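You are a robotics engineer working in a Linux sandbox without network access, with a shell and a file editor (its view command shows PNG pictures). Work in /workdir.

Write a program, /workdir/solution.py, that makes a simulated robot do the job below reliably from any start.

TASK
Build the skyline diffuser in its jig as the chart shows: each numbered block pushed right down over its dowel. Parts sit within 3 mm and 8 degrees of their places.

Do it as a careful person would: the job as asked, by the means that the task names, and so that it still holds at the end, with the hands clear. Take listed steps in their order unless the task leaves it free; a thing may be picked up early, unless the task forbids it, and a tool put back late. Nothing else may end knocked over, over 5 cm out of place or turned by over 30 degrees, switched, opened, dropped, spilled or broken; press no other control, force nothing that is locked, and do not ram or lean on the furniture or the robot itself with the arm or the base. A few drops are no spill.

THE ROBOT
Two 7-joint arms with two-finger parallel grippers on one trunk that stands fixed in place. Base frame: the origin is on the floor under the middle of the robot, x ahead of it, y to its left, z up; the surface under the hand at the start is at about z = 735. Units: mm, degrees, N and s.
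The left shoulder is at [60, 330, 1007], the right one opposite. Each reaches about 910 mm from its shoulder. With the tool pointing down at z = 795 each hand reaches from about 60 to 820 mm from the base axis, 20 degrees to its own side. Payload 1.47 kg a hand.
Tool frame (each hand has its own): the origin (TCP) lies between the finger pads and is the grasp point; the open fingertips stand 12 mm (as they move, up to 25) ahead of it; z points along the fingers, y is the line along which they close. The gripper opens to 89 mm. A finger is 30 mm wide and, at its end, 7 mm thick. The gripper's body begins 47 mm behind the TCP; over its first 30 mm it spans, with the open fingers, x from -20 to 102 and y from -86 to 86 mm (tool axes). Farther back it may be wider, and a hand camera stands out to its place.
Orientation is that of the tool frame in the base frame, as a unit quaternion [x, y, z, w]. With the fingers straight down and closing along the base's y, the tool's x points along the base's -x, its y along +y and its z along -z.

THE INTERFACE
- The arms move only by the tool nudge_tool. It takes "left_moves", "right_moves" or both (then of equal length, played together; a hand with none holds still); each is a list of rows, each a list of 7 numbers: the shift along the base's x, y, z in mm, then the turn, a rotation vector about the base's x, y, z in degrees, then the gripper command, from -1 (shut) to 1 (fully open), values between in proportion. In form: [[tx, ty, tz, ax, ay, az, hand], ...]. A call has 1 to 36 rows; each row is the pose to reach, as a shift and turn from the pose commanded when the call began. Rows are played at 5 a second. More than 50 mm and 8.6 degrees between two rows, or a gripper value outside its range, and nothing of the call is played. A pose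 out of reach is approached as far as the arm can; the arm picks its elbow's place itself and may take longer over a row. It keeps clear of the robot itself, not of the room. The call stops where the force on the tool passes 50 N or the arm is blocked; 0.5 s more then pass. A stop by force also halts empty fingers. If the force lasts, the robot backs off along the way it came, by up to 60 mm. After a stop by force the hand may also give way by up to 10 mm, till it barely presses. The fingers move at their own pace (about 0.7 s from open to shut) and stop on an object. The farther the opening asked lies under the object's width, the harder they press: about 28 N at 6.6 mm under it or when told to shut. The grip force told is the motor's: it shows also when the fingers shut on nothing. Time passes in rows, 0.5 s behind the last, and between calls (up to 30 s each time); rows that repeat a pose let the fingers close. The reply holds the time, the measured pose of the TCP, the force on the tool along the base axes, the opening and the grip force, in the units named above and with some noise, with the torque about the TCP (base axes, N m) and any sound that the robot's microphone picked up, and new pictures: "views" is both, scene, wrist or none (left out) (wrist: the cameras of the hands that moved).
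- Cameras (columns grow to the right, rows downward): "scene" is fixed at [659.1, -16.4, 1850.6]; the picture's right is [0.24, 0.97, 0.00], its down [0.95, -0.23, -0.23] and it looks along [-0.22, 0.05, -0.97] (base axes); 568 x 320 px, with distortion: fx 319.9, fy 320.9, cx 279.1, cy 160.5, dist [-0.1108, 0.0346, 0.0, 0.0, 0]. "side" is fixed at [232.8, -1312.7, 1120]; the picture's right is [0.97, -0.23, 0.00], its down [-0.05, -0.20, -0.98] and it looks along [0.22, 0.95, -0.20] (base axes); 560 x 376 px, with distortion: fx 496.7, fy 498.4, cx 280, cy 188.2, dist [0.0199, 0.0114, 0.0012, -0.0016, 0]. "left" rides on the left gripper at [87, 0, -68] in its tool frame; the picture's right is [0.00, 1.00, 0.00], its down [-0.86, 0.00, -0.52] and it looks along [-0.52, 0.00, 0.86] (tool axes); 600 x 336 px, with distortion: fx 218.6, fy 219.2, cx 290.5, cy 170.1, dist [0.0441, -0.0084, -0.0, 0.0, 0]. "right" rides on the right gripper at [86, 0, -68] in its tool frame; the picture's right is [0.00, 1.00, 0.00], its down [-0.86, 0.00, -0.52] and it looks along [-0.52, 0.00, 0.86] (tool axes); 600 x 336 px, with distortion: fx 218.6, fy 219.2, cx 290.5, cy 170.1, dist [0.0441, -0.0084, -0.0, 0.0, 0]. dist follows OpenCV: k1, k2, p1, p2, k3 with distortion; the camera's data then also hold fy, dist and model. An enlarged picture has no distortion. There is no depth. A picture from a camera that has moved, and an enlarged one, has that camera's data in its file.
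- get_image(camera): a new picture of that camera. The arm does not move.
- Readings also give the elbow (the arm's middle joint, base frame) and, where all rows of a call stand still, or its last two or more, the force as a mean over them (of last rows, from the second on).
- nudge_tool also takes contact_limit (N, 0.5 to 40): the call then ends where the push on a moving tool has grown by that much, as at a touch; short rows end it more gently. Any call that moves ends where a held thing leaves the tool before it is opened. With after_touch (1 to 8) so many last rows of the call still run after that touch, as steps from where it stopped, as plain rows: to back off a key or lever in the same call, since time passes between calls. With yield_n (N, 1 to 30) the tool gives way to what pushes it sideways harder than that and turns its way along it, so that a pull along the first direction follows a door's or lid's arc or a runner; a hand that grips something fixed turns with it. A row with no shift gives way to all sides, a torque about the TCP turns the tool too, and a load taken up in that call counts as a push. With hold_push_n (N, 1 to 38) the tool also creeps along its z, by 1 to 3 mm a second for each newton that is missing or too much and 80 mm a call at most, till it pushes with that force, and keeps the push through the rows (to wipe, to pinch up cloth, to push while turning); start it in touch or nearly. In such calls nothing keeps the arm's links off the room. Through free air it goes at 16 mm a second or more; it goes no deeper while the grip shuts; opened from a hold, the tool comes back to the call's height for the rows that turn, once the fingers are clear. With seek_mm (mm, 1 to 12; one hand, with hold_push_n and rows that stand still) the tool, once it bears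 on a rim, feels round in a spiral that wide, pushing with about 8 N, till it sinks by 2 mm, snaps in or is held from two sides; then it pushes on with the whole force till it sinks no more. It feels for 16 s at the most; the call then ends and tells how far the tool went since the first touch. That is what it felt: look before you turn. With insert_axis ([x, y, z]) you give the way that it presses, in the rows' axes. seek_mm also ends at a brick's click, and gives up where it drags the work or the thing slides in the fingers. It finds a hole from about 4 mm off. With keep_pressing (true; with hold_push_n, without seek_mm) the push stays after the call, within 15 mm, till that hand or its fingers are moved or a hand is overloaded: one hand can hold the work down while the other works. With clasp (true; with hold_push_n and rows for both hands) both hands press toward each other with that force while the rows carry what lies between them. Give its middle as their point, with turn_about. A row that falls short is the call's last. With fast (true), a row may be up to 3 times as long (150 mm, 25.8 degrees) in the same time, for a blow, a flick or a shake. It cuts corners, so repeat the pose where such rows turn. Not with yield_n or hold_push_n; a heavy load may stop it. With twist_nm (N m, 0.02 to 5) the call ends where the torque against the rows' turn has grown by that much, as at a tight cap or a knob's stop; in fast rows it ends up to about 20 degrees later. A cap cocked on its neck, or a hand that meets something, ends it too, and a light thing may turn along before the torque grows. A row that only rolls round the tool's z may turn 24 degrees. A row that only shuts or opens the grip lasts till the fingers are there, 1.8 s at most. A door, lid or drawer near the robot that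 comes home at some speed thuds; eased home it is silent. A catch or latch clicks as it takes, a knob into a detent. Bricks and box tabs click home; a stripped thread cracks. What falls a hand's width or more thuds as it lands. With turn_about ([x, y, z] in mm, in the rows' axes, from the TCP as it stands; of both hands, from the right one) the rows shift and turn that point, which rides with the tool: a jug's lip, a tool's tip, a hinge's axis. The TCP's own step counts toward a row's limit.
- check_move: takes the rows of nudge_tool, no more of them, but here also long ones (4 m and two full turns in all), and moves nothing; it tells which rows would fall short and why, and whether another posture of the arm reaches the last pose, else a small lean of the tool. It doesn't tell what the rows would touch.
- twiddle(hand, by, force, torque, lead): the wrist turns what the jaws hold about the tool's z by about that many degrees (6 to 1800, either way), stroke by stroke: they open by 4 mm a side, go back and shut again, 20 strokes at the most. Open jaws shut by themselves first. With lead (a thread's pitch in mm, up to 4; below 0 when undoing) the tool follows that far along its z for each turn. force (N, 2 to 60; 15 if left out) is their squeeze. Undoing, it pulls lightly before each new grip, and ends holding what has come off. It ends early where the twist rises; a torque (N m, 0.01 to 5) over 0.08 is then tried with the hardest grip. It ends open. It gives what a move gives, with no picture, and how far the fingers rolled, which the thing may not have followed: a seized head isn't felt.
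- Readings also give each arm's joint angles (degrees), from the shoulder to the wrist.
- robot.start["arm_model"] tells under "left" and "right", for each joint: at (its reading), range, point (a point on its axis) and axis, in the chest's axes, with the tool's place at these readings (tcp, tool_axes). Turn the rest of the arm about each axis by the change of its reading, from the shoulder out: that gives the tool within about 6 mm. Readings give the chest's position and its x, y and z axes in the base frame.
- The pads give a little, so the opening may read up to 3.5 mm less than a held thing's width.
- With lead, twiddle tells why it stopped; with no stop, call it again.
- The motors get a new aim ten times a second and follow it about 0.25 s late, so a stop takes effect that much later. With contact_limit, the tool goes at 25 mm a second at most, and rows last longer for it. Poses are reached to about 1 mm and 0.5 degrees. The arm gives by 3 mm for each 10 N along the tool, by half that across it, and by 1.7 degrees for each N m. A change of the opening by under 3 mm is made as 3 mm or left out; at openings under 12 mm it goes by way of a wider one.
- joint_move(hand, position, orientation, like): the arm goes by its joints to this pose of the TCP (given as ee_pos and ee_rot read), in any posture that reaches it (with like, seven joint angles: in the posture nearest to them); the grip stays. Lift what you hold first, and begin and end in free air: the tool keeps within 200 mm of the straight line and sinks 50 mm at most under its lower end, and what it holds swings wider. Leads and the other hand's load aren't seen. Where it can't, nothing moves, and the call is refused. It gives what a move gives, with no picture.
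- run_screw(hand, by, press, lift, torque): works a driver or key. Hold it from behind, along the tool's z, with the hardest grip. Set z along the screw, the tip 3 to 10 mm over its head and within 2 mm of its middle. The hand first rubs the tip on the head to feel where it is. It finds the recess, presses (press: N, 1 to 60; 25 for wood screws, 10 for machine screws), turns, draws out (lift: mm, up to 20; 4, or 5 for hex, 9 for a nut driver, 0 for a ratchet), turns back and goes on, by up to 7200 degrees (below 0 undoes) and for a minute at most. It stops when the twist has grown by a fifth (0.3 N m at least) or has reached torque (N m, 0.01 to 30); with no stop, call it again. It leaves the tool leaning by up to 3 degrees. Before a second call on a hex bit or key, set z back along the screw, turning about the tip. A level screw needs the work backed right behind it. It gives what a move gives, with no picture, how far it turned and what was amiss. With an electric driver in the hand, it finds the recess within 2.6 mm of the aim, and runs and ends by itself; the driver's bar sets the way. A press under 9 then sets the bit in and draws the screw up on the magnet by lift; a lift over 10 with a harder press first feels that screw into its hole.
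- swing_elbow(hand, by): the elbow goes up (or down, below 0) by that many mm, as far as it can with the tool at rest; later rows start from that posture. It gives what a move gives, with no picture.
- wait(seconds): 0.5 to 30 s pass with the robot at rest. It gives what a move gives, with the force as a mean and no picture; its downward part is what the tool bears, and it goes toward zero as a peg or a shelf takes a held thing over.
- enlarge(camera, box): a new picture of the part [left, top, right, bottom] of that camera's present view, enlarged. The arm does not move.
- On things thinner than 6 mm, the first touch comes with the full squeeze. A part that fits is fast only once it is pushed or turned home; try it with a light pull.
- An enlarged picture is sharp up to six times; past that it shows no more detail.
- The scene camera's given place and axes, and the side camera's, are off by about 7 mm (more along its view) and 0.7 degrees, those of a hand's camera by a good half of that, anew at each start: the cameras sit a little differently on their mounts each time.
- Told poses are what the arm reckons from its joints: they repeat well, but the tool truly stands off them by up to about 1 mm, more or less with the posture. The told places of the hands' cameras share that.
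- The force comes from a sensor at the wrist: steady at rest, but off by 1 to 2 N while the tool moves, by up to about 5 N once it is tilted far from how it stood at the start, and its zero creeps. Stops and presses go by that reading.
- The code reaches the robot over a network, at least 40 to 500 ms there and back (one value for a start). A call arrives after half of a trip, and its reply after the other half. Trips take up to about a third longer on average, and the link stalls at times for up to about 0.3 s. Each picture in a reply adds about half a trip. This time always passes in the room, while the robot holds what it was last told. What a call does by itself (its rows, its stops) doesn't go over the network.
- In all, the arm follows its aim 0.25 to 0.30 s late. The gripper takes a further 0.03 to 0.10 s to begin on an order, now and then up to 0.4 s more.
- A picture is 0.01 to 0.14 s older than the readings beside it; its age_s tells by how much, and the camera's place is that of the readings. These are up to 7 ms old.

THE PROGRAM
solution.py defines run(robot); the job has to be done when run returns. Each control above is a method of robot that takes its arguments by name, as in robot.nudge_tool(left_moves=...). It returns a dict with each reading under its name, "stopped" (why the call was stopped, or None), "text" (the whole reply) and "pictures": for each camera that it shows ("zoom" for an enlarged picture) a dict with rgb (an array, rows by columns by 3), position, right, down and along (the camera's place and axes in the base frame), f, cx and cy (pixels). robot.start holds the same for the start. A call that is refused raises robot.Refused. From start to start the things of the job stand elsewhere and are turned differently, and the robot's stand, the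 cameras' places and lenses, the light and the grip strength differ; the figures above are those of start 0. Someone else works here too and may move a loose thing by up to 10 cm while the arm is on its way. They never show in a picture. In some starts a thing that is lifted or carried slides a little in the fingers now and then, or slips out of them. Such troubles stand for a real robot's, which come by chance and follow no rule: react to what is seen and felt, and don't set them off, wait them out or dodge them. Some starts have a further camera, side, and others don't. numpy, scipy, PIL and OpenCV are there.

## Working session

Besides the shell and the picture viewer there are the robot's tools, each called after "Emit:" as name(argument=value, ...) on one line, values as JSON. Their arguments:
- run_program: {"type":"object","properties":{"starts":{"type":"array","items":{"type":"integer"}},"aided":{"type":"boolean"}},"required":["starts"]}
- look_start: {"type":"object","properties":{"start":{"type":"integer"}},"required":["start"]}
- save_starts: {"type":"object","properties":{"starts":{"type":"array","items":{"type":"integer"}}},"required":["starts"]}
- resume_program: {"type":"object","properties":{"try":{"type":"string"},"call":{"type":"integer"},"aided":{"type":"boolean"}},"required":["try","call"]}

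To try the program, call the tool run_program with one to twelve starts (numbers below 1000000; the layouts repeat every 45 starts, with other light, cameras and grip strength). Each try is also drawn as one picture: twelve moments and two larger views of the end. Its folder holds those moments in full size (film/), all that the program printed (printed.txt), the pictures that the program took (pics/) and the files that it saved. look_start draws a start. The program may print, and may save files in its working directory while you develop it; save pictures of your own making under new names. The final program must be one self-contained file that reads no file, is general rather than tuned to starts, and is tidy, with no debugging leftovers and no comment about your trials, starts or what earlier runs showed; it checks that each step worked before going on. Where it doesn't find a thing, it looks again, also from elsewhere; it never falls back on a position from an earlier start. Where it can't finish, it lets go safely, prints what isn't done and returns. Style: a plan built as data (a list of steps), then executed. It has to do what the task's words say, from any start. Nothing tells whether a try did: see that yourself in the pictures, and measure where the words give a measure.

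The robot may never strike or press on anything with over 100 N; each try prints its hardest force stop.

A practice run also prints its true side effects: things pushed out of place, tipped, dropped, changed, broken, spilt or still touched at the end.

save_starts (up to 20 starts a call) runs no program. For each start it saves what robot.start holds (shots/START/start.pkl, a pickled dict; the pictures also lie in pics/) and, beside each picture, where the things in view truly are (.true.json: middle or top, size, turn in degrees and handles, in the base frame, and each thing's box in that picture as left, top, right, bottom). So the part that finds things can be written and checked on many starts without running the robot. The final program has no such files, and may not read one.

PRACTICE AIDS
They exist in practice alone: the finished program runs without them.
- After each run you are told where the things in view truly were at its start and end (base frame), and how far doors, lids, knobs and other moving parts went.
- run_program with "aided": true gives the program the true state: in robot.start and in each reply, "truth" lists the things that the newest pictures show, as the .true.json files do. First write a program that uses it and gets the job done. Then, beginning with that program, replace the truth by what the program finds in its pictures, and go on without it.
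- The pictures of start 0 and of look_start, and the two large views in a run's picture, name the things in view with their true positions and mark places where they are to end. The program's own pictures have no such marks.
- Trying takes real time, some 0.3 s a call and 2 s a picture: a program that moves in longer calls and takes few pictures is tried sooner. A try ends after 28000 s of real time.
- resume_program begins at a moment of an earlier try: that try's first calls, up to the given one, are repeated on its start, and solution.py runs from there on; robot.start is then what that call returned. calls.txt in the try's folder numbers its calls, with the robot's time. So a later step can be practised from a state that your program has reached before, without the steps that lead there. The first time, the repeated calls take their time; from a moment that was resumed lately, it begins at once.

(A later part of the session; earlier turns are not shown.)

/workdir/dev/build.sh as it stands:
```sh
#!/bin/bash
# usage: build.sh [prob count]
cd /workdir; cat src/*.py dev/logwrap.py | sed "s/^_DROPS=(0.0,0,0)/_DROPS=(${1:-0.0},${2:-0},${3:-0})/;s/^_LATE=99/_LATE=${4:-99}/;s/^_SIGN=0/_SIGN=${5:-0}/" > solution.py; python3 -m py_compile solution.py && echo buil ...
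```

```bash
cd /workdir && cat src/40_disc.py src/45_chart.py src/47_held.py src/50_room.py
```

```text
# ---------------------------------------------------------------------------- numbered discs

DISC_RADIUS = 14.17
ANGLES = np.radians(np.arange(0, 360, 3))
CIRCLE = np.column_stack([np.cos(ANGLES), np.sin(ANGLES)])
RIM = DISC_RADIUS * CIRCLE[::30] @ np.eye(2, 3)
RINGS = np.linspace(0.05, 0.85, 17)
POLAR = RINGS[:, None, None] * CIRCLE
# The printed digits 0 to 9, as 20 rows of 16 dots.
DIGITS = (
    "07e00ff01ff83c3c381c381c381e781e781e781e781e781e381e381e381c381c3c3c1ff80ff007e0",
    "03c00fc01fc03fc031c001c001c001c001c001c001c001c001c001c001c001c001c007e03ffe3ffe",
    "07e01ff83ff83c3c781c001c003c003c007800f801f003e007800f001e003c007c007ffe7ffe7ffc",
    "0fe01ff03ff8783c703c003c003c003803f003e003f00078003c001c001e781c783c3ffc1ff807e0",
    "00f800f801f801f803f8073806380e381c381838383870387038ffffffffffff0038003800380038",
    "3ffc3ffc3c0038003800380038003bf03ff87e7c383c001e001e001e001e701e783c3ffc1ff007c0",
    "07e00ff01ff83c3c38107800780070c073f07ff87c3c783c781c781c781c381c3c3c1ff80ff807e0",
    "7ffe7ffe7ffe001c003c0038007000f000e001e001c003c003800780078007000f000f000f000f00",
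    "07c01ff03e78383c781c781c381c3c381ff00ff01ef0383c781c701e701e781c781c3e781ff007c0",
    "0fc01ff03ff87838783c703c701c701c783c783c3ffc1fdc0f1c001c001c003c38783ff81ff00fc0",
)

Disc = namedtuple("Disc", "number pose match")


def ellipse_points(ellipse):
    middle, axes, angle = ellipse
    return middle + (CIRCLE * axes / 2) @ frame(turn=UP * angle)[:2, :2].T


def off_ellipse(points, ellipse):
    """How far outside of an ellipse points lie, in pixels."""
    middle, axes, angle = ellipse
    own = (points - middle) @ frame(turn=UP * angle)[:2, :2]
    return length(own) * (1 - 1 / np.maximum(length(own / axes * 2), 1e-6))


def peak_of(scores):
    """Where each row has its greatest value, between the columns."""
    column = scores[:, 1:-1].argmax(1) + 1
    before, at, after = (scores[np.arange(len(scores)), column + step] for step in (-1, 0, 1))
    bend = np.minimum(before - 2 * at + after, -1e-6)
    return column + np.clip(0.5 * (before - after) / bend, -1, 1)


def white_outlines(view):
    """The outlines of all white ellipses, as pixels."""
    red, _, blue = cv2.split(cv2.GaussianBlur(view.rgb.astype(np.float32), (0, 0), 0.6))
    masks = [blue > level for level in np.geomspace(18, 240, 32)]
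    masks += [blue > ratio * red + 4 for ratio in (0.35, 0.45, 0.55, 0.65, 0.75)]
    ellipses = []
    for mask in masks:
        contours, tree = cv2.findContours(np.uint8(mask), cv2.RETR_CCOMP, cv2.CHAIN_APPROX_NONE)
        for contour, (_, _, _, parent) in zip(contours, tree[0] if contours else []):
            if parent >= 0 or len(contour) < 30:
                continue
            points = contour[:, 0].astype(np.float32)
            ellipse = cv2.fitEllipse(points)
            short, long = sorted(ellipse[1])
            if short > max(8, 0.2 * long):
                rough = np.percentile(abs(off_ellipse(points, ellipse)), 90)
                if rough < 0.55 + 0.012 * short:
                    ellipses.append((rough / short, ellipse))
    outlines = []
    for _, ellipse in sorted(ellipses, key=lambda pair: pair[0]):
        middle, short = np.array(ellipse[0]), min(ellipse[1])
        if any(length(outline.mean(0) - middle) < short / 3 for outline in outlines):
            continue
        rough = ellipse_points(ellipse)
        outward = unit(rough - middle)
        steps = np.linspace(-1, 1, 21) * (2 + 0.03 * short)
        profiles = sample(blue, rough[:, None] + steps[:, None] * outward[:, None])
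        drop = cv2.GaussianBlur(-np.gradient(profiles, axis=1), (0, 0), 1.5)
        outline = rough + outward * np.interp(peak_of(drop), range(21), steps)[:, None]
        misses = abs(off_ellipse(outline, cv2.fitEllipse(outline.astype(np.float32))))
        if np.median(misses) < 0.3 + 0.01 * short:
            outlines.append(outline[misses <= 3 * np.median(misses)])
    return outlines


def circle_normals(rays):
    """The two ways in which a circle can face whose outline lies on these rays."""
    x, y, z = unit(rays).T
    a, b, c, d, e, f = np.linalg.svd(np.column_stack(
        [x * x, y * y, z * z, 2 * x * y, 2 * x * z, 2 * y * z]), full_matrices=False)[2][-1]
    cone = np.array([[a, d, e], [d, b, f], [e, f, c]])
    (low, middle, high), axes = np.linalg.eigh(-cone * np.sign(np.linalg.det(cone)))
    toward_eye = axes[:, 0] * -np.sign(axes[:, 0] @ rays.mean(0))
    along = toward_eye * np.sqrt((middle - low) / (high - low))
    across = axes[:, 2] * np.sqrt((high - middle) / (high - low))
    return [along + across, along - across]


def circle_facing(rays, normal):
    """A circle of radius 1 with this normal: its pose from the eye, and how unround it is."""
    pose = np.eye(4)
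    pose[:3, :3] = Rotation.align_vectors([normal], [UP])[0].as_matrix()
    own = rays @ pose[:3, :3]
    flat = own[:, :2] / np.maximum(-own[:, 2:], 1e-3)
    middle = np.linalg.lstsq(np.column_stack([2 * flat, np.ones(len(flat))]),
                             (flat ** 2).sum(1), rcond=None)[0][:2]
    radii = length(flat - middle)
    pose[:3, 3] = pose[:3, :3] @ np.r_[middle, -1] / radii.mean()
    return pose, radii.std() / radii.mean()


def normalised(ink):
    weights = np.broadcast_to(RINGS[:, None], ink.shape)
    ink = (ink - np.average(ink, weights=weights)) * np.sqrt(weights)
    return ink / max(np.linalg.norm(ink), 1e-9)


def print_of(number, size, rise, underlined):
    """The ink of a number on its disc, ring by ring."""
    dots = np.hstack([np.unpackbits(bytearray.fromhex(DIGITS[int(digit)])).reshape(20, 16)
                      for digit in str(number)])
    dots = np.pad(dots, 1).astype(np.float32)
    x, y = np.meshgrid(np.linspace(-1, 1, 101), np.linspace(-1, 1, 101))
    dot = 0.062 * size * (0.72 if number > 9 else 1)
    ink = sample(dots, np.dstack([x, rise - y]) / dot + (np.array(dots.shape[::-1]) - 1) / 2)
    if underlined:
        ink[(abs(x) < 0.38) & (abs(y + 0.64) < 0.05)] = 1
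    return normalised(sample(cv2.GaussianBlur(ink, (0, 0), 2), 50 + 50 * POLAR))


BLOCK_PRINTS = np.array([print_of(number, 0.88, 0.1, True) for number in NUMBERS])
CHART_PRINTS = np.array([print_of(number, 1.0, 0.0, False) for number in NUMBERS])


def read_disc(view, outline, normal, radius, prints):
    """The disc with this outline, given how it faces. Its y is the upright of its number."""
    pose, unround = circle_facing(view.rays(outline), normal)
    pose[:3, 3] = view.eye + radius * pose[:3, 3]
    pixels = view.project(apply(pose, radius * POLAR @ np.eye(2, 3)))
    ink = normalised(-sample(view.rgb[..., 1], pixels).astype(float))
    matches = np.fft.irfft((np.fft.rfft(ink) * np.fft.rfft(prints).conj()).sum(1))
    best = matches.max(1).argmax()
    step = peak_of(np.pad(matches[[best]], [(0, 0), (1, 1)], "wrap"))[0] - 1
    return Disc(NUMBERS[best], pose @ frame(turn=UP * step * 360 / len(ANGLES)),
                matches.max() - 3 * unround)


def upright_blocks(view, outlines):
    """The discs of the blocks that stand upright, placed by their size in the picture."""
    discs = [read_disc(view, outline, UP, DISC_RADIUS, BLOCK_PRINTS) for outline in outlines]
    return [disc for disc in discs if disc.match > 0.78]


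# ---------------------------------------------------------------------------- the chart

CHART_DISC_RADIUS = 24.4
CHART_CELLS = DOWELS[:, [1, 0, 2]] / DOWEL_PITCH * [-64.5, 69.5, 0]


def read_chart(view):
    """The chart's numbers in reading order and the pose of their grid, or None."""
    discs = {}
    for outline in white_outlines(view):
        disc = max((read_disc(view, outline, normal, CHART_DISC_RADIUS, CHART_PRINTS)
                    for normal in circle_normals(view.rays(outline))), key=lambda d: d.match)
        if disc.match > 0.75 and disc.match > getattr(discs.get(disc.number), "match", 0):
            discs[disc.number] = disc
    if len(discs) < len(NUMBERS):
        return None
    pixels = np.array([view.project(discs[number].pose[:3, 3]) for number in NUMBERS])
    right = unit(sum(view.project(apply(disc.pose, (10, 0, 0))) - view.project(disc.pose[:3, 3])
                     for disc in discs.values()))
    rows = np.argsort(pixels @ [-right[1], right[0]]).reshape(3, 4)
    order = np.concatenate([row[np.argsort(pixels[row] @ right)] for row in rows])

    def unpack(values):
        return frame(values[:3], UP * values[3]) @ frame(turn=(values[4], 0, 0))

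    middle = np.median([disc.pose[:3, 3] for disc in discs.values()], axis=0)
    fit = least_squares(
        lambda values: (view.project(apply(unpack(values), CHART_CELLS)) - pixels[order]).ravel(),
        [*middle, bearing(middle) - 90, 60])
    if abs(fit.fun).max() > 6 * view.f / length(middle - view.eye):
        return None
    return [NUMBERS[index] for index in order], unpack(fit.x)


# ---------------------------------------------------------------------------- a block in the hand

def top_corners(number, pose, margin=0.0):
    return apply(pose, [np.multiply((x, y, 1), half_size(number) + [margin, margin, 0])
                        for x in (-1, 1) for y in (-1, 1)])


def held_disc(view, number, held):
    """The disc of a block between the fingers, where it can only have turned about the tool's y."""
    angles = np.arange(-30, 30, 0.1)
    normals = [(view.tool @ frame(turn=(0, angle, 0)) @ held)[:3, 2] for angle in angles]
    for outline in white_outlines(view):
        rays = view.rays(outline)
        misfits = [circle_facing(rays, normal)[1] for normal in normals] + 1e-5 * abs(angles)
        disc = read_disc(view, outline, normals[misfits.argmin()], DISC_RADIUS, BLOCK_PRINTS)
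        if disc.number == number and disc.match > 0.7:
            return disc
    return None


# ---------------------------------------------------------------------------- keeping clear

FINGERTIP = 24.0
PAD_HALF_WIDTH = 16.0
WRIST_BACK, WRIST_OFFSET, REACH = 247.0, 76.0, 632.0
MOST_TWIST, MOST_LEAN = 135.0, 62.0
CLEARANCE = 5.0
AWAY = frame(-UP * 1000)


def box(x, y, z):
    """A box, as the matrix that maps the cube of side 2 onto it."""
    limits = np.sort(np.array([x, y, z], float))
    return frame(limits.mean(1)) @ np.diag([*np.ptp(limits, axis=1) / 2, 1])


def block_box(number, margin=0.0):
    return np.diag([*half_size(number) + margin, 1])


FINGERS = np.array([box((-x, x), (side * 20, side * y), z) for side in (-1, 1) for x, y, z in (
    (PAD_HALF_WIDTH, OPENING / 2 + 7, (-17, FINGERTIP)), (8.5, OPENING / 2 + 14, (-17, 16)),
    (15, 50, (-47, -17)), (7, 64, (-47, -29)), (7, 78, (-60, -38)))])
BODY = np.array([box((-24, 30), (-53, 53), (-100, -47)), box((-39, 39), (-52, 52), (-160, -100)),
                 box((-58, -33), (-18, 18), (-122, -82)), box((76, 110), (-18, 18), (-100, -64)),
                 box((36, 85), (-8, 8), (-128, -88)), box((-40, 40), (-40, 40), (-260, -155))])
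HAND = np.concatenate([FINGERS, BODY])
SHUT_HAND = np.array([box((-16, 16), (-15, 15), (-17, 25)), box((-15, 15), (-40, 40), (-47, -17)),
                      box((-7, 7), (-70, 70), (-60, -30)), *BODY])
# In the board's frame: the board and the corners of its jig; behind them the signs that lean
# out over the table, and their props.
BOARD = box((-92, 70), (-93, 93), (-BOARD_THICKNESS, 0))
CORNERS = np.array([
    box((x * across - 11, x * 101 - 11), (y * along, y * 113), (-BOARD_THICKNESS, 1))
    for x in (-1, 1) for y in (-1, 1) for across, along in ((51, 93), (81, 63))])
SIGNS = np.array([frame((362, 0, -12), (0, -29, 0)) @ box((0, 20), (-900, 900), (0, 308)),
                  box((155, 600), (-900, -505), (-12, 263))])
PROPS = np.array([frame((186, y, -12), (0, 17, 0)) @ box((0, 130), (-7, 7), (0, 230))
                  for y in (113, 366)])


def overlaps(ours, theirs):
    """For each of their boxes, whether one of ours cuts it."""
    apart = ours[:, None, :3, 3] - theirs[:, :3, 3]
    spans = abs(ours[:, None, :3, :3]).sum(-1) + abs(theirs[:, :3, :3]).sum(-1)
    i, j = np.nonzero((abs(apart) < spans).all(-1))
    a, b = ours[i, :3, :3].swapaxes(1, 2), theirs[j, :3, :3].swapaxes(1, 2)
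    axes = unit(np.hstack([a, b, np.cross(a[:, :, None], b[:, None]).reshape(-1, 9, 3)]))
    spans = abs(axes @ np.hstack([a, b]).swapaxes(1, 2)).sum(-1)
    cut = (abs(axes @ apart[i, j, :, None])[..., 0] <= spans + 0.01).all(1)
    return np.isin(range(len(theirs)), j[cut])


def wrists(arm, poses):
    """Where the wrist's middle lies for tool poses, and the way to it from the tool's axis."""
    along = poses[:, :3, 2]
    back = poses[:, :3, 3] - WRIST_BACK * along
    inward = unit(np.cross(along, np.cross(arm.shoulder - 200 * UP - back, along)))
    return back + WRIST_OFFSET * inward, inward


def stretch(arm, poses):
    return length(wrists(arm, np.array(poses))[0] - arm.shoulder).max()


def reaches(arm, pose):
    return (lean_of(pose @ FINGERS_DOWN) < MOST_LEAN and abs(arm.twist(pose)) < MOST_TWIST
            and stretch(arm, [pose]) < REACH)


def arm_boxes(arm, poses, parts=HAND):
    """The boxes that the hand, the wrist and the forearm fill at these tool poses."""
    poses = np.array(poses)
    middle, inward = wrists(arm, poses)
    to_elbow = unit(arm.shoulder + 60 * UP - middle)
    limbs = []
    for centre, way, other, halves in (
            (middle - inward * WRIST_OFFSET / 2, inward, poses[:, :3, 2], (98, 60, 60, 1)),
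            (middle + to_elbow * 150, to_elbow, UP, (150, 55, 55, 1))):
        across = unit(np.cross(other, way))
        limb = np.tile(np.eye(4), (len(poses), 1, 1))
        limb[:, :3] = np.dstack([way, across, np.cross(way, across), centre])
        limbs.append(limb * halves)
    return np.concatenate([(poses[:, None] @ parts).reshape(-1, 4, 4), *limbs])


def column(pose, height):
    """Poses on the way up from a tool pose."""
    return [raised(pose, z) for z in np.linspace(0, height, int(height / 15) + 2)]


class Room:
    """What stands on the table: the fixed things, and the blocks where they were last seen."""

    def __init__(self, board, chart):
        self.board = board
        self.table = box((-2000, 2000), (-2000, 2000), (0, TABLE - 2))
        self.chart = chart @ box((-150, 275), (-170, 175), (-10, 0))
        self.fixed = np.array([
            shifted(self.table, UP * 6),
            board @ box((-111, 91), (-113, 113), (-BOARD_THICKNESS, 4)),
            board @ box((-49, 49), (-70, 70), (0, DOWEL_HEIGHT + 2)),
            chart @ box((-160, 285), (-220, 185), (-200, 14)), *board @ SIGNS, *board @ PROPS])
        self.blocks = {}
        self.seated = set()
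        self.spots = []
        self.drags = Counter()
        self.clearance = CLEARANCE

    def mark_spots(self):
        """Notes places to put a block aside, within the area that the blocks take up."""
        own = apply(inverse(self.board), [pose[:3, 3] for pose in self.blocks.values()])
        low, high = own.min(0), own.max(0)
        self.spots = [apply(self.board, (x, y, -BOARD_THICKNESS))
                      for x in np.linspace(low[0], high[0], 8)
                      for y in np.linspace(low[1], high[1], 21)]

    @property
    def missing(self):
        return [number for number in NUMBERS if number not in self.blocks]

    def forget(self, numbers):
        self.blocks = {number: pose for number, pose in self.blocks.items()
                       if number in self.seated or number not in numbers}

    def changed(self, poses):
        """The room as it would be with some blocks elsewhere."""
        room = copy.copy(self)
        room.blocks = {**self.blocks, **poses}
        return room

    def without(self, numbers):
        return self.changed(dict.fromkeys(numbers, AWAY))

    def floors(self, point):
        """The heights on which a block may stand under a point."""
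        if (abs(apply(inverse(self.board), point)[:2] + (11, 0)) > (100, 112)).any():
            return np.array([TABLE])
        tops = [height_of(number) for number in self.seated
                if 8 < length((point - self.blocks[number][:3, 3]) * (1, 1, 0)) < 45]
        return TABLE + BOARD_THICKNESS + np.array([0, DOWEL_HEIGHT, *tops])

    def top_level(self, number, point):
        """The height nearest to a point at which the top of an upright block may be there."""
        levels = self.floors(point) + height_of(number)
        if number in self.blocks and lean_of(self.blocks[number]) < 4:
            known = self.blocks[number][2, 3] + height_of(number) / 2
            if abs(levels - known).min() > 4:
                levels = np.append(levels, known)
        return levels[abs(levels - point[2]).argmin()]

    def obstacles(self, without=None, margin=0.0):
        """The fixed things and all blocks but one. A missing block may be anywhere."""
        anywhere = [shifted(self.table, UP * 190)] if self.missing else []
        return np.array([*self.fixed, *anywhere] + [
            pose @ block_box(number, margin + self.clearance - 2.5 * (number in self.seated))
            for number, pose in self.blocks.items() if number != without])

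    def can_slide(self, number, start, end):
        """Whether a block can slide straight to a pose that is well back from the table's edge."""
        edges = np.array([self.chart, *self.board @ np.array([BOARD, *CORNERS, *PROPS])] + [
            pose @ block_box(other) for other, pose in self.blocks.items() if other != number])
        touches = overlaps(start @ block_box(number, -4)[None], edges).any()
        track = np.linspace(start, end, 20) @ block_box(number, -9 if touches else -4)
        front = np.array(self.spots)[:, 0].min() - 10
        return end[0, 3] > front and not overlaps(track, edges).any()

    def is_clear(self, arm, poses, number=None, parts=HAND):
        """Whether the hand at these poses keeps off everything but one block."""
        return not overlaps(arm_boxes(arm, poses, parts), self.obstacles(number)).any()

    def admits(self, arm, tool, number, parts=HAND):
        """Whether the hand can come straight down to this pose at a block."""
        return reaches(arm, tool) and self.is_clear(arm, column(tool, 150), number, parts)

    def under_sign(self, number):
        return overlaps(shifted(self.blocks[number], UP * 160) @ block_box(number)[None],
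                        self.board @ SIGNS).any()

    def has_room(self, number, pose):
        """Whether a block can come straight down to this pose without meeting a loose one."""
        shaft = np.array([shifted(pose, UP * z) @ block_box(number, 2) for z in range(0, 200, 25)])
        return not any(overlaps(shaft, (other_pose @ block_box(other))[None]).any()
                       for other, other_pose in self.blocks.items()
                       if other != number and other not in self.seated)

    def hides(self, number, eye):
        """Whether other blocks hide a block's disc from this point."""
        rim = apply(self.blocks[number], RIM * 1.2 + UP * height_of(number) / 2)
        points = np.linspace(np.broadcast_to(eye, rim.shape), rim, 40)
        return any((abs(apply(inverse(pose), points)) < half_size(other) + 3).all(-1).any()
                   for other, pose in self.blocks.items() if other != number)

    def way(self, arm, start, end, number=None, held=None, slack=0.0):
        """The corners of the lowest free way, up, across and down; `held` is the load's pose."""
        obstacles = self.obstacles(number, margin=12)
        parts, lowest = HAND, min(start[2, 3], end[2, 3])
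        if held is not None:
            parts = np.concatenate([HAND, [held @ block_box(number, 5 - slack)]])
            lowest = max(start[2, 3], end[2, 3]) + 28
        for z in np.arange(lowest, 1130, 8 - slack):
            up, over = (at_height(pose, max(z, pose[2, 3])) for pose in (start, end))
            across = [up] + arm.line(up, over, 15)
            if stretch(arm, across) > max(REACH, stretch(arm, [start])) + 2 + slack:
                return None
            if not overlaps(arm_boxes(arm, across, parts), obstacles).any():
                return [up, over, end]
        return None
```

```bash
cd /workdir && cat src/55_fallen.py; cat dev/logwrap.py; cat dev/replan.py
```

```text
# ---------------------------------------------------------------------------- fallen blocks

CUBE = np.array(list(itertools.product((-1, 1), repeat=3)))
AXIS_TURNS = np.array([frame(turn=turn)
                       for turn in Rotation.create_group("O").as_rotvec(degrees=True)])
# What has the colour of wood on the board: the jig's corners, the dowels and the brass plate.
TRIMMINGS = np.array([
    *CORNERS, *(frame(dowel) @ box((-7, 7), (-7, 7), (0, DOWEL_HEIGHT + 1)) for dowel in DOWELS),
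    box((-91, -68), (-38, 38), (0, 1))])

# `wood` is 1 where a picture shows wood that nothing known accounts for, -1 where it shows
# no wood, and 0 where it doesn't tell.
Clue = namedtuple("Clue", "view wood")
Guess = namedtuple("Guess", "merit number pose")


def covered_by(view, boxes):
    """The pixels of a picture that boxes cover."""
    mask = np.zeros(view.rgb.shape[:2], np.uint8)
    for corners in (apply(solid, CUBE) for solid in boxes):
        hull = cv2.convexHull(np.clip(view.project(corners) * 8, -1e6, 1e6).astype(np.int32))
        cv2.fillConvexPoly(mask, hull, 1, shift=3)
    return mask > 0


def clue_from(view, room, without=None):
    red, _, blue = cv2.split(cv2.GaussianBlur(view.rgb.astype(np.float32), (0, 0), 0.8))
    warmth = np.log((red + 4) / (blue + 4))
    blocks = [pose @ block_box(number, 2 if number in room.seated else 4)
              for number, pose in room.blocks.items() if number != without]
    hidden = covered_by(view, [*view.tool @ FINGERS, room.chart])
    known = covered_by(view, [*room.board @ TRIMMINGS, *blocks])
    table = ~hidden & ~known & (blue > 40)
    grey = np.percentile(np.append(warmth[table], 0), 25)
    glow = (red - np.exp(grey) * blue) / np.median(np.append(red[table], 120))
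    wood = np.clip(np.minimum((warmth - grey - 0.3) / 0.1, (glow - 0.135) / 0.03), -1, 1)
    wood = wood.astype(np.float32)
    wood[hidden | known] = 0
    wood[covered_by(view, room.board @ PROPS) & (wood < 0)] = 0
    wood[covered_by(view, room.board @ SIGNS[:1]) & (wood < 0)] *= 0.3
    return Clue(view, wood)


def blurred(clue, near, blur):
    """A clue's picture, blurred by so many mm at this point."""
    sigma = blur * clue.view.f / length(near - clue.view.eye)
    image = cv2.GaussianBlur(clue.wood, (0, 0), sigma, borderType=cv2.BORDER_CONSTANT)
    image[[0, -1]] = image[:, [0, -1]] = 0
    return image


def surface(half, spacing):
    """Points all over a box, and the area that each stands for as a vector along its normal."""
    points, areas = [], []
    for axis, sign in itertools.product(range(3), (-1, 1)):
        ticks = [(np.arange(count) + 0.5) / count * 2 - 1 for count in np.ceil(2 * half / spacing)]
        ticks[axis] = [sign]
        face = np.array(list(itertools.product(*ticks))) * half
        points += list(face)
        areas += [np.eye(3)[axis] * sign * 4 * half.prod() / half[axis] / len(face)] * len(face)
    return np.float32(points), np.float32(areas)


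def on_surface(view, image, poses, points, areas):
    """For each pose, an image's values at points of a body, and the area that each shows."""
    relative = np.float32(inverse(view.pose) @ poses)
    seen = relative[:, :3, :3] @ points.T + relative[:, :3, 3:]
    pixels = (seen[:, :2] / np.maximum(seen[:, 2:], 1)).swapaxes(1, 2) * view.f + view.middle
    eye = inverse(relative)[:, :3, 3]
    shown = np.maximum(eye @ areas.T - (points * areas).sum(1), 0) / length(eye)[:, None]
    return sample(image, pixels), shown


class Outline:
    """Tells how well poses of a block account for the wood in pictures."""

    def __init__(self, clues, room, number, near, grain):
        self.images = [(clue.view, blurred(clue, near, grain / 3)) for clue in clues]
        self.body = surface(half_size(number), grain)
        self.halo = surface(half_size(number) + 8, 10)
        points = self.body[0]
        self.on_disc = (points[:, 2] == points[:, 2].max()) & (length(points[:, :2]) < DISC_RADIUS)
        self.solids = inverse(np.array(
            [room.board @ box((-92, 70), (-94, 94), (-100, -2)), room.table, *room.board @ PROPS]
            + [pose @ block_box(other, -2) for other, pose in room.blocks.items()
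               if other != number and length(pose[:2, 3] - near[:2]) < 150]))
        self.probes = surface(half_size(number), 14)

    def score(self, poses):
        """The area of wood that each pose accounts for, less what speaks against the pose."""
        total = 0
        for view, image in self.images:
            wood, shown = on_surface(view, image, poses, *self.body)
            total += (np.where(self.on_disc, -np.maximum(wood, 0), wood) * shown).sum(1)
        points, areas = self.probes
        relative = np.float32(self.solids[:, None] @ poses)
        inside = abs(relative[..., :3, :3] @ points.T + relative[..., :3, 3:]).max(2) < 1
        return total / len(self.images) - 0.3 * inside.any(0) @ length(areas)

    def shares(self, pose):
        """What the pictures show of a pose, in parts of its area: wood, no wood, wood around it."""
        sums = np.zeros(4)
        for view, image in self.images:
            (wood,), (shown,) = on_surface(view, image, pose[None], *self.body)
            (wider,), (halo,) = on_surface(view, image, pose[None], *self.halo)
            within = np.maximum(wood, 0) @ shown
            sums += (within, np.maximum(-wood, 0) @ (shown * ~self.on_disc),
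                     np.maximum(wider, 0) @ halo - within, shown.sum())
        return sums[:3] / sums[3]

    def merit(self, pose):
        """A pose's score, less for wood around it that it leaves unexplained."""
        wood, _, around = self.shares(pose)
        return self.score(pose[None])[0] * (1 - 1.5 * max(around, 0) / (wood + 1e-3))

    def climb(self, poses, keep, steps):
        """The best poses, each improved by random steps of these sizes."""
        random = np.random.default_rng(0)
        scores = self.score(poses)
        best = np.argsort(-scores)[:keep]
        poses, scores = poses[best], scores[best]
        for step in steps:
            changes = random.normal(0, step, (keep, 10, 6)) * (random.random((keep, 10, 6)) < 0.5)
            turns = Rotation.from_rotvec(2 * changes[..., 3:].reshape(-1, 3), degrees=True)
            tried = shifted(np.repeat(poses[:, None], 10, 1), changes[..., :3])
            tried[..., :3, :3] = turns.as_matrix().reshape(keep, 10, 3, 3) @ tried[..., :3, :3]
            gains = np.column_stack([scores, self.score(tried.reshape(-1, 4, 4)).reshape(keep, 10)])
            tried = np.concatenate([poses[:, None], tried], 1)
            poses, scores = tried[range(keep), gains.argmax(1)], gains.max(1)
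        return poses[np.argsort(-scores)]


def stray_wood(clues, room, count):
    """The points over the table that look most like the middle of an unknown wooden thing."""
    x, y, z = np.meshgrid(np.arange(-260, 280, 8), np.arange(-592, 560, 8), np.arange(5, 170, 15))
    points = apply(room.board, np.stack([x, y, z], -1))
    votes = np.zeros(x.shape, np.float32)
    for clue in clues:
        image = blurred(clue, clue.view.eye * (1, 1, 0) + UP * TABLE, 6)
        wood = sample(image, clue.view.project(points).reshape(len(x), -1, 2)).reshape(x.shape)
        votes += np.minimum(wood, 2 * wood)
    best = votes.max(2)
    best -= 1.5 * cv2.blur(np.maximum(best, 0), (15, 15))
    points = np.take_along_axis(points, votes.argmax(2)[..., None, None], 2)[:, :, 0]
    found = []
    while best.max() > 0.5 and len(found) < count:
        found.append(points.reshape(-1, 3)[best.argmax()])
        best[length((points - found[-1])[..., :2]) < 45] = 0
    return found


def rough_poses(clues, room, number, near):
    """Likely poses of a block that takes in this point, the best first, and that one's merit."""
    reach = height_of(number) / 2 - 10
    turns = [frame(turn=UP * yaw) @ frame(turn=(0, pitch, 0)) @ frame(turn=UP * roll)
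             for pitch, roll in ((0, 0), (180, 0), (90, 0), (65, 0), (115, 0), (40, 0), (140, 0),
                                 (90, 30), (90, -30))
             for yaw in range(0, 360, 15)]
    poses = np.array([frame(near + UP * z) @ turn @ frame(UP * along) for turn in turns
                      for along in np.linspace(-reach, reach, 2 + number // 3) for z in (0, 10)])
    outline = Outline(clues, room, number, near, 10)
    poses = outline.climb(poses, 12, np.geomspace(7, 1.5, 14))
    return Guess(outline.merit(poses[0]), number, poses)


def likely_places(clues, room):
    """Where the missing blocks seem to be, the likeliest place first."""
    guesses = [rough_poses(clues, room, number, near)
               for near in stray_wood(clues, room, 5 + 2 * len(room.missing))
               for number in room.missing]
    places = []
    for guess in sorted(guesses, key=lambda guess: -guess.merit):
        if all(length(guess.pose[0, :3, 3] - place) > 50 for place in places):
            places.append(guess.pose[0, :3, 3])
    return places


def fallen_block(clues, room, near):
    """The missing block that best fits what pictures show near a point, or None."""
    guesses = []
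    for number in room.missing:
        poses = rough_poses(clues, room, number, near).pose
        outline = Outline(clues, room, number, near, 4)
        turned = (poses[:4, None] @ AXIS_TURNS).reshape(-1, 4, 4)
        pose = outline.climb(turned, 4, np.geomspace(3, 1, 8))[0]
        pose = outline.climb(pose @ AXIS_TURNS, 1, np.geomspace(1.5, 0.2, 30))[0]
        wood, bare, around = outline.shares(pose)
        print(f"  fit {number} {pose[:3, 3].round(1)} {pose[:3, 2].round(2)} up {pose[2, :3].round(2)} shares {wood:.2f} {bare:.2f} {around:.2f}")  # DEBUG
        x, y, _ = apply(inverse(room.board) @ pose @ block_box(number), CUBE).min(0)
        if wood > 0.15 and bare < 0.2 * wood and around < 0.4 * wood and x < 245 and y > -640:
            guesses.append(Guess(outline.merit(pose), number, levelled(pose, number, room)))
    return max(guesses, key=lambda guess: guess.merit, default=None)


def levelled(pose, number, room):
    """A pose that is nearly flat on a face, made quite so."""
    rest = min(AXIS_TURNS, key=lambda rest: lean_of(pose @ rest))
    if lean_of(pose @ rest) > 4:
        return pose
    flat = frame(pose[:3, 3], UP * bearing((pose @ rest)[:3, 0])) @ inverse(rest)
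    gaps = pose[2, 3] - abs(flat[2, :3]) @ half_size(number) - room.floors(pose[:3, 3])
    return shifted(flat, -UP * gaps[abs(gaps) < 4].sum())


def stands_as_known(view, room, number):
    """Whether a picture agrees with the pose in which a block is thought to be."""
    pose = room.blocks[number]
    outline = Outline([clue_from(view, room, number)], room, number, pose[:3, 3], 4)
    wood, bare, _ = outline.shares(pose)
    print(f"  as known {wood:.2f} {bare:.2f}")  # DEBUG
    return bare < 0.05 + 0.5 * wood


def viewpoint(room, arm, point, side):
    """A free tool pose whose camera looks down at a point from one side, or None."""
    for distance in (230, 140):
        eye = point * (1, 1, 0) + distance * side + UP * (TABLE + 335)
        tools = [camera_at(arm, eye, bearing(eye - arm.shoulder) + twist, tilt)
                 for twist in (0, 45, -45, 90, -90) for tilt in (30, 15, 0)]
        for tool in tools:
            x, y, z = apply(inverse(tool @ arm.mount), point)
            if (abs(x) < 0.9 * z and -0.45 * z < y < 0.1 * z and reaches(arm, tool)
                    and apply(inverse(room.board), eye)[0] < 200 and room.is_clear(arm, [tool])):
                return tool
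    return None


import pickle as _pickle, time as _time, builtins as _b
_DROPS=(0.0,0,0)
_LATE=99
_N=[0];_dl=Job.deliver
_SIGN=0
_S=[0]
def _topple(self,load):
    room,arm,n=self.room,load.arm,load.number;rng=_L[0].rng
    for _ in range(60):
        tool=tool_pose(apply(room.board,(rng.uniform(150,215),rng.uniform(150,420),60)),rng.uniform(-30,30),58)
        p=tool@load.held;low=apply(p@block_box(n),CUBE)[:,2].min();tool=shifted(tool,UP*(TABLE+14-low))
        before=shifted(tool,(-110,0,30));track=np.linspace(before,tool,8)
        if not (lean_of(p)>42 and reaches(arm,tool) and room.admits(arm,before,n)): continue
        if overlaps(arm_boxes(arm,list(track)+column(before,150),np.concatenate([HAND,[load.held@block_box(n,2)]])),room.obstacles(n)).any(): continue
        way=room.way(arm,arm.aim,before,n,load.held)
        if way and arm.can_follow(way+[tool]):
            _S[0]+=1;print('TEST TOPPLE',n,tool[:3,3].round())
            try:
                arm.go(*way,tool,pace=30);arm.set_opening(OPENING);arm.go(before,pace=20)
            except Stopped as e: print('topple stopped',e)
            return True
def _deliver(self,load,*a):
    if _S[0]<_SIGN and load.number>=9 and a[1]==self.insert and load.arm.side=='left' and _topple(self,load): return False
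    _N[0]=load.number
    try: return _dl(self,load,*a)
    finally: _N[0]=-1
Job.deliver=_deliver
_T={}
class _Log:
    def __init__(s,robot):
        s._r=robot;s.start=robot.start;s.Refused=robot.Refused;s.log=[('start',{},s._slim(robot.start,True))];s.cpu=_time.process_time()
        s.rng=np.random.default_rng(int(robot.start['pictures']['scene']['rgb'].sum())+_DROPS[1]);s.n=0
    def _slim(s,r,keep=False):
        r=dict(r)
        for t in r.get('truth',[]):
            if 'diffuser block' in t['name']: _T[round((t['size'][2]-20)/10)]=t
        if not keep: r['pictures']={k:dict(p,rgb=None) for k,p in r.get('pictures',{}).items()}
        return r
    def _call(s,name,**kw):
        if len(s.log)>1300: raise SystemExit('call cap')
        try: r=getattr(s._r,name)(**kw)
        except s._r.Refused as e:
            s.log.append((name,kw,('refused',str(e))));print('REFUSED',name,e);raise
        s.log.append((name,kw,s._slim(r)));return r
    def __getattr__(s,name):
        def call(**kw):
            key=[k for k in kw if k.endswith('_moves')]
            if name=='nudge_tool' and _N[0]>=_DROPS[2] and _DROPS[0] and s.n<_DROPS[1] and 'contact_limit' not in kw:
                rows=kw[key[0]]
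                if rows[0][6]==-1 and len(rows)>=7 and np.hypot(*rows[-1][:2])>40 and s.rng.random()<_DROPS[0]:
                    k=int(s.rng.integers(max(2,len(rows)-_LATE),len(rows)-1));s.n+=1
                    s._call(name,**{key[0]:rows[:k]+[r[:6]+[0.1] for r in rows[k:k+2]]+[rows[k+1][:6]+[0.1]]},views='none')
                    r=dict(s._call(name,**{key[0]:[[0,0,0,0,0,0,-1]]*2},views='none'));r['stopped']='TEST DROP at %s'%r[key[0][:-6]+'_ee_pos'];return r
            return s._call(name,**kw)
        return call
_out=[];_L=[None]
def print(*a,**k): _out.append('%3d '%len(_L[0].log)+' '.join(map(str,a)))
def _pack(v):
    v=copy.copy(v);v.rgb=cv2.imencode('.png',v.rgb)[1];return v.__dict__
_ff=Job.find_fallen
def _find_fallen(self,views):
    room=dict(copy.deepcopy(self.room.__dict__));n=len(views);miss=self.room.missing
    print('FALLEN',miss)
    try: _ff(self,views)
    finally:
        for k in miss:
            if k in _T: print('  truth',k,_T[k]['centre'],'yaw',_T[k]['yaw'],'tilt',_T[k].get('tilt',0),'ERR',(self.room.blocks[k][:3,3]-_T[k]['centre']).round(1) if k in self.room.blocks else None,'lean %.0f'%lean_of(self.room.blocks[k]) if k in self.room.blocks else '')
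        _pickle.dump(dict(room=room,views=[_pack(v) for v in views],n=n,truth=dict(_T),after=dict(self.room.blocks)),open('fallen%03d.pkl'%len(_L[0].log),'wb'))
Job.find_fallen=_find_fallen
_run=run
def run(robot):
    L=_L[0]=_Log(robot)
    try: _run(L)
    except BaseException:
        import traceback;_out.append(traceback.format_exc())
    finally:
        _pickle.dump(L.log,open('log.pkl','wb'))
        print('cpu %.0f s, calls %d, test drops %d'%(_time.process_time()-L.cpu,len(L.log),L.n))
        open('out.txt','w').write('\n'.join(_out)+'\n');_b.print('\n'.join(l[:120] for l in _out[-2:]))
"""planner on a saved room: replan.py fallen.pkl ..."""
import sys;sys.path.insert(0,'dev')
from offline import *
_start=pickle.load(open('shots/0/start.pkl','rb'))
def room_of(f):
    d=pickle.load(open(f,'rb'));r=R();r.start=_start
    arms=[Arm(r,h) for h in HANDS]
    for a in arms: a.joints=np.zeros(7)
    old=d['room'];chart=old['chart']@inverse(box((-150, 275), (-170, 175), (-10, 0)))
    room=Room(old['board'],chart);room.blocks=dict(d['after']);room.seated=set(old['seated']);room.spots=old['spots']
    n=min(set(NUMBERS)-room.seated);seat=room.board@frame(DOWELS[ORDER.index(n)]+UP*height_of(n)/2)
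    return room,arms,n,seat
_M=[]
next_move.__globals__['print']=lambda *a:_M.append(a[-1])
def solve(room,arms,last,seat=None):
    out=[];t0=time.time();n=None;room=room.changed({});room.seated=set(room.seated)
    for k in range(16):
        w=set(range(1,last+1))-room.seated
        if not w: break
        n=n or min(w);seat=room.board@frame(DOWELS[ORDER.index(n)]+UP*height_of(n)/2);_M.clear()
        m=next_move(room,arms,n,seat)
        if _M: out.append('[%d%s%s]'%(_M[0][0],'d'*_M[0][1],'u'*_M[0][2]))
        if not m: out.append('FAIL');break
        out.append(f'{m.manner.replace("carry","")}{m.number}{m.arm.side[0]}/{m.cost:.0f}>{m.goal[:2,3].round()}{m.goal[:3,2].round(1)}')
        room=room.changed({m.number:m.goal});room.seated.discard(m.number)
        if m.number==n and length(m.goal[:3,3]-seat[:3,3])<1: room.seated.add(n)
        if m.number==n and m.manner=="carry": n=None
    else: out.append('LOOP FAIL')
    return out,time.time()-t0
if __name__=='__main__':
    for f in sys.argv[1:]:
        room,arms,n,seat=room_of(f)
        if room.missing: print(f,'missing',room.missing);continue
        out,t=solve(room,arms,n,seat);print(f[5:],n,f'{t:.0f}s',*out,flush=True)
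```

```bash
cd /workdir && dev/build.sh 0 0 0 99 2 && cat dev/judge.py && ls runs | tail -3
```

```text
built
import sys,pickle,glob,numpy as np
ORDER=[9,6,4,7,3,2,10,11,1,5,12,8]
for r in sys.argv[1:]:
    try: o=open(r+'/out.txt').read().strip().split('\n')
    except Exception: print(r,'no out');continue
    c=lambda w:sum(w in l for l in o)
    print(r[5:],'slips',c('left the'),'slid',c('slid'),'fallen',c('FALLEN'),'notaken',c('not taken'),'notconf',c('not confirmed'),'cannot',c('cannot follow'),'seek',c('seek'),'stuck',c('stuck'),'|',o[-1][4:60],'|',[l[:120] for l in o if 'Could not' in l or 'Error' in l or 'UNSEATED' in l])
026_start141
026_start142
026_start143
```

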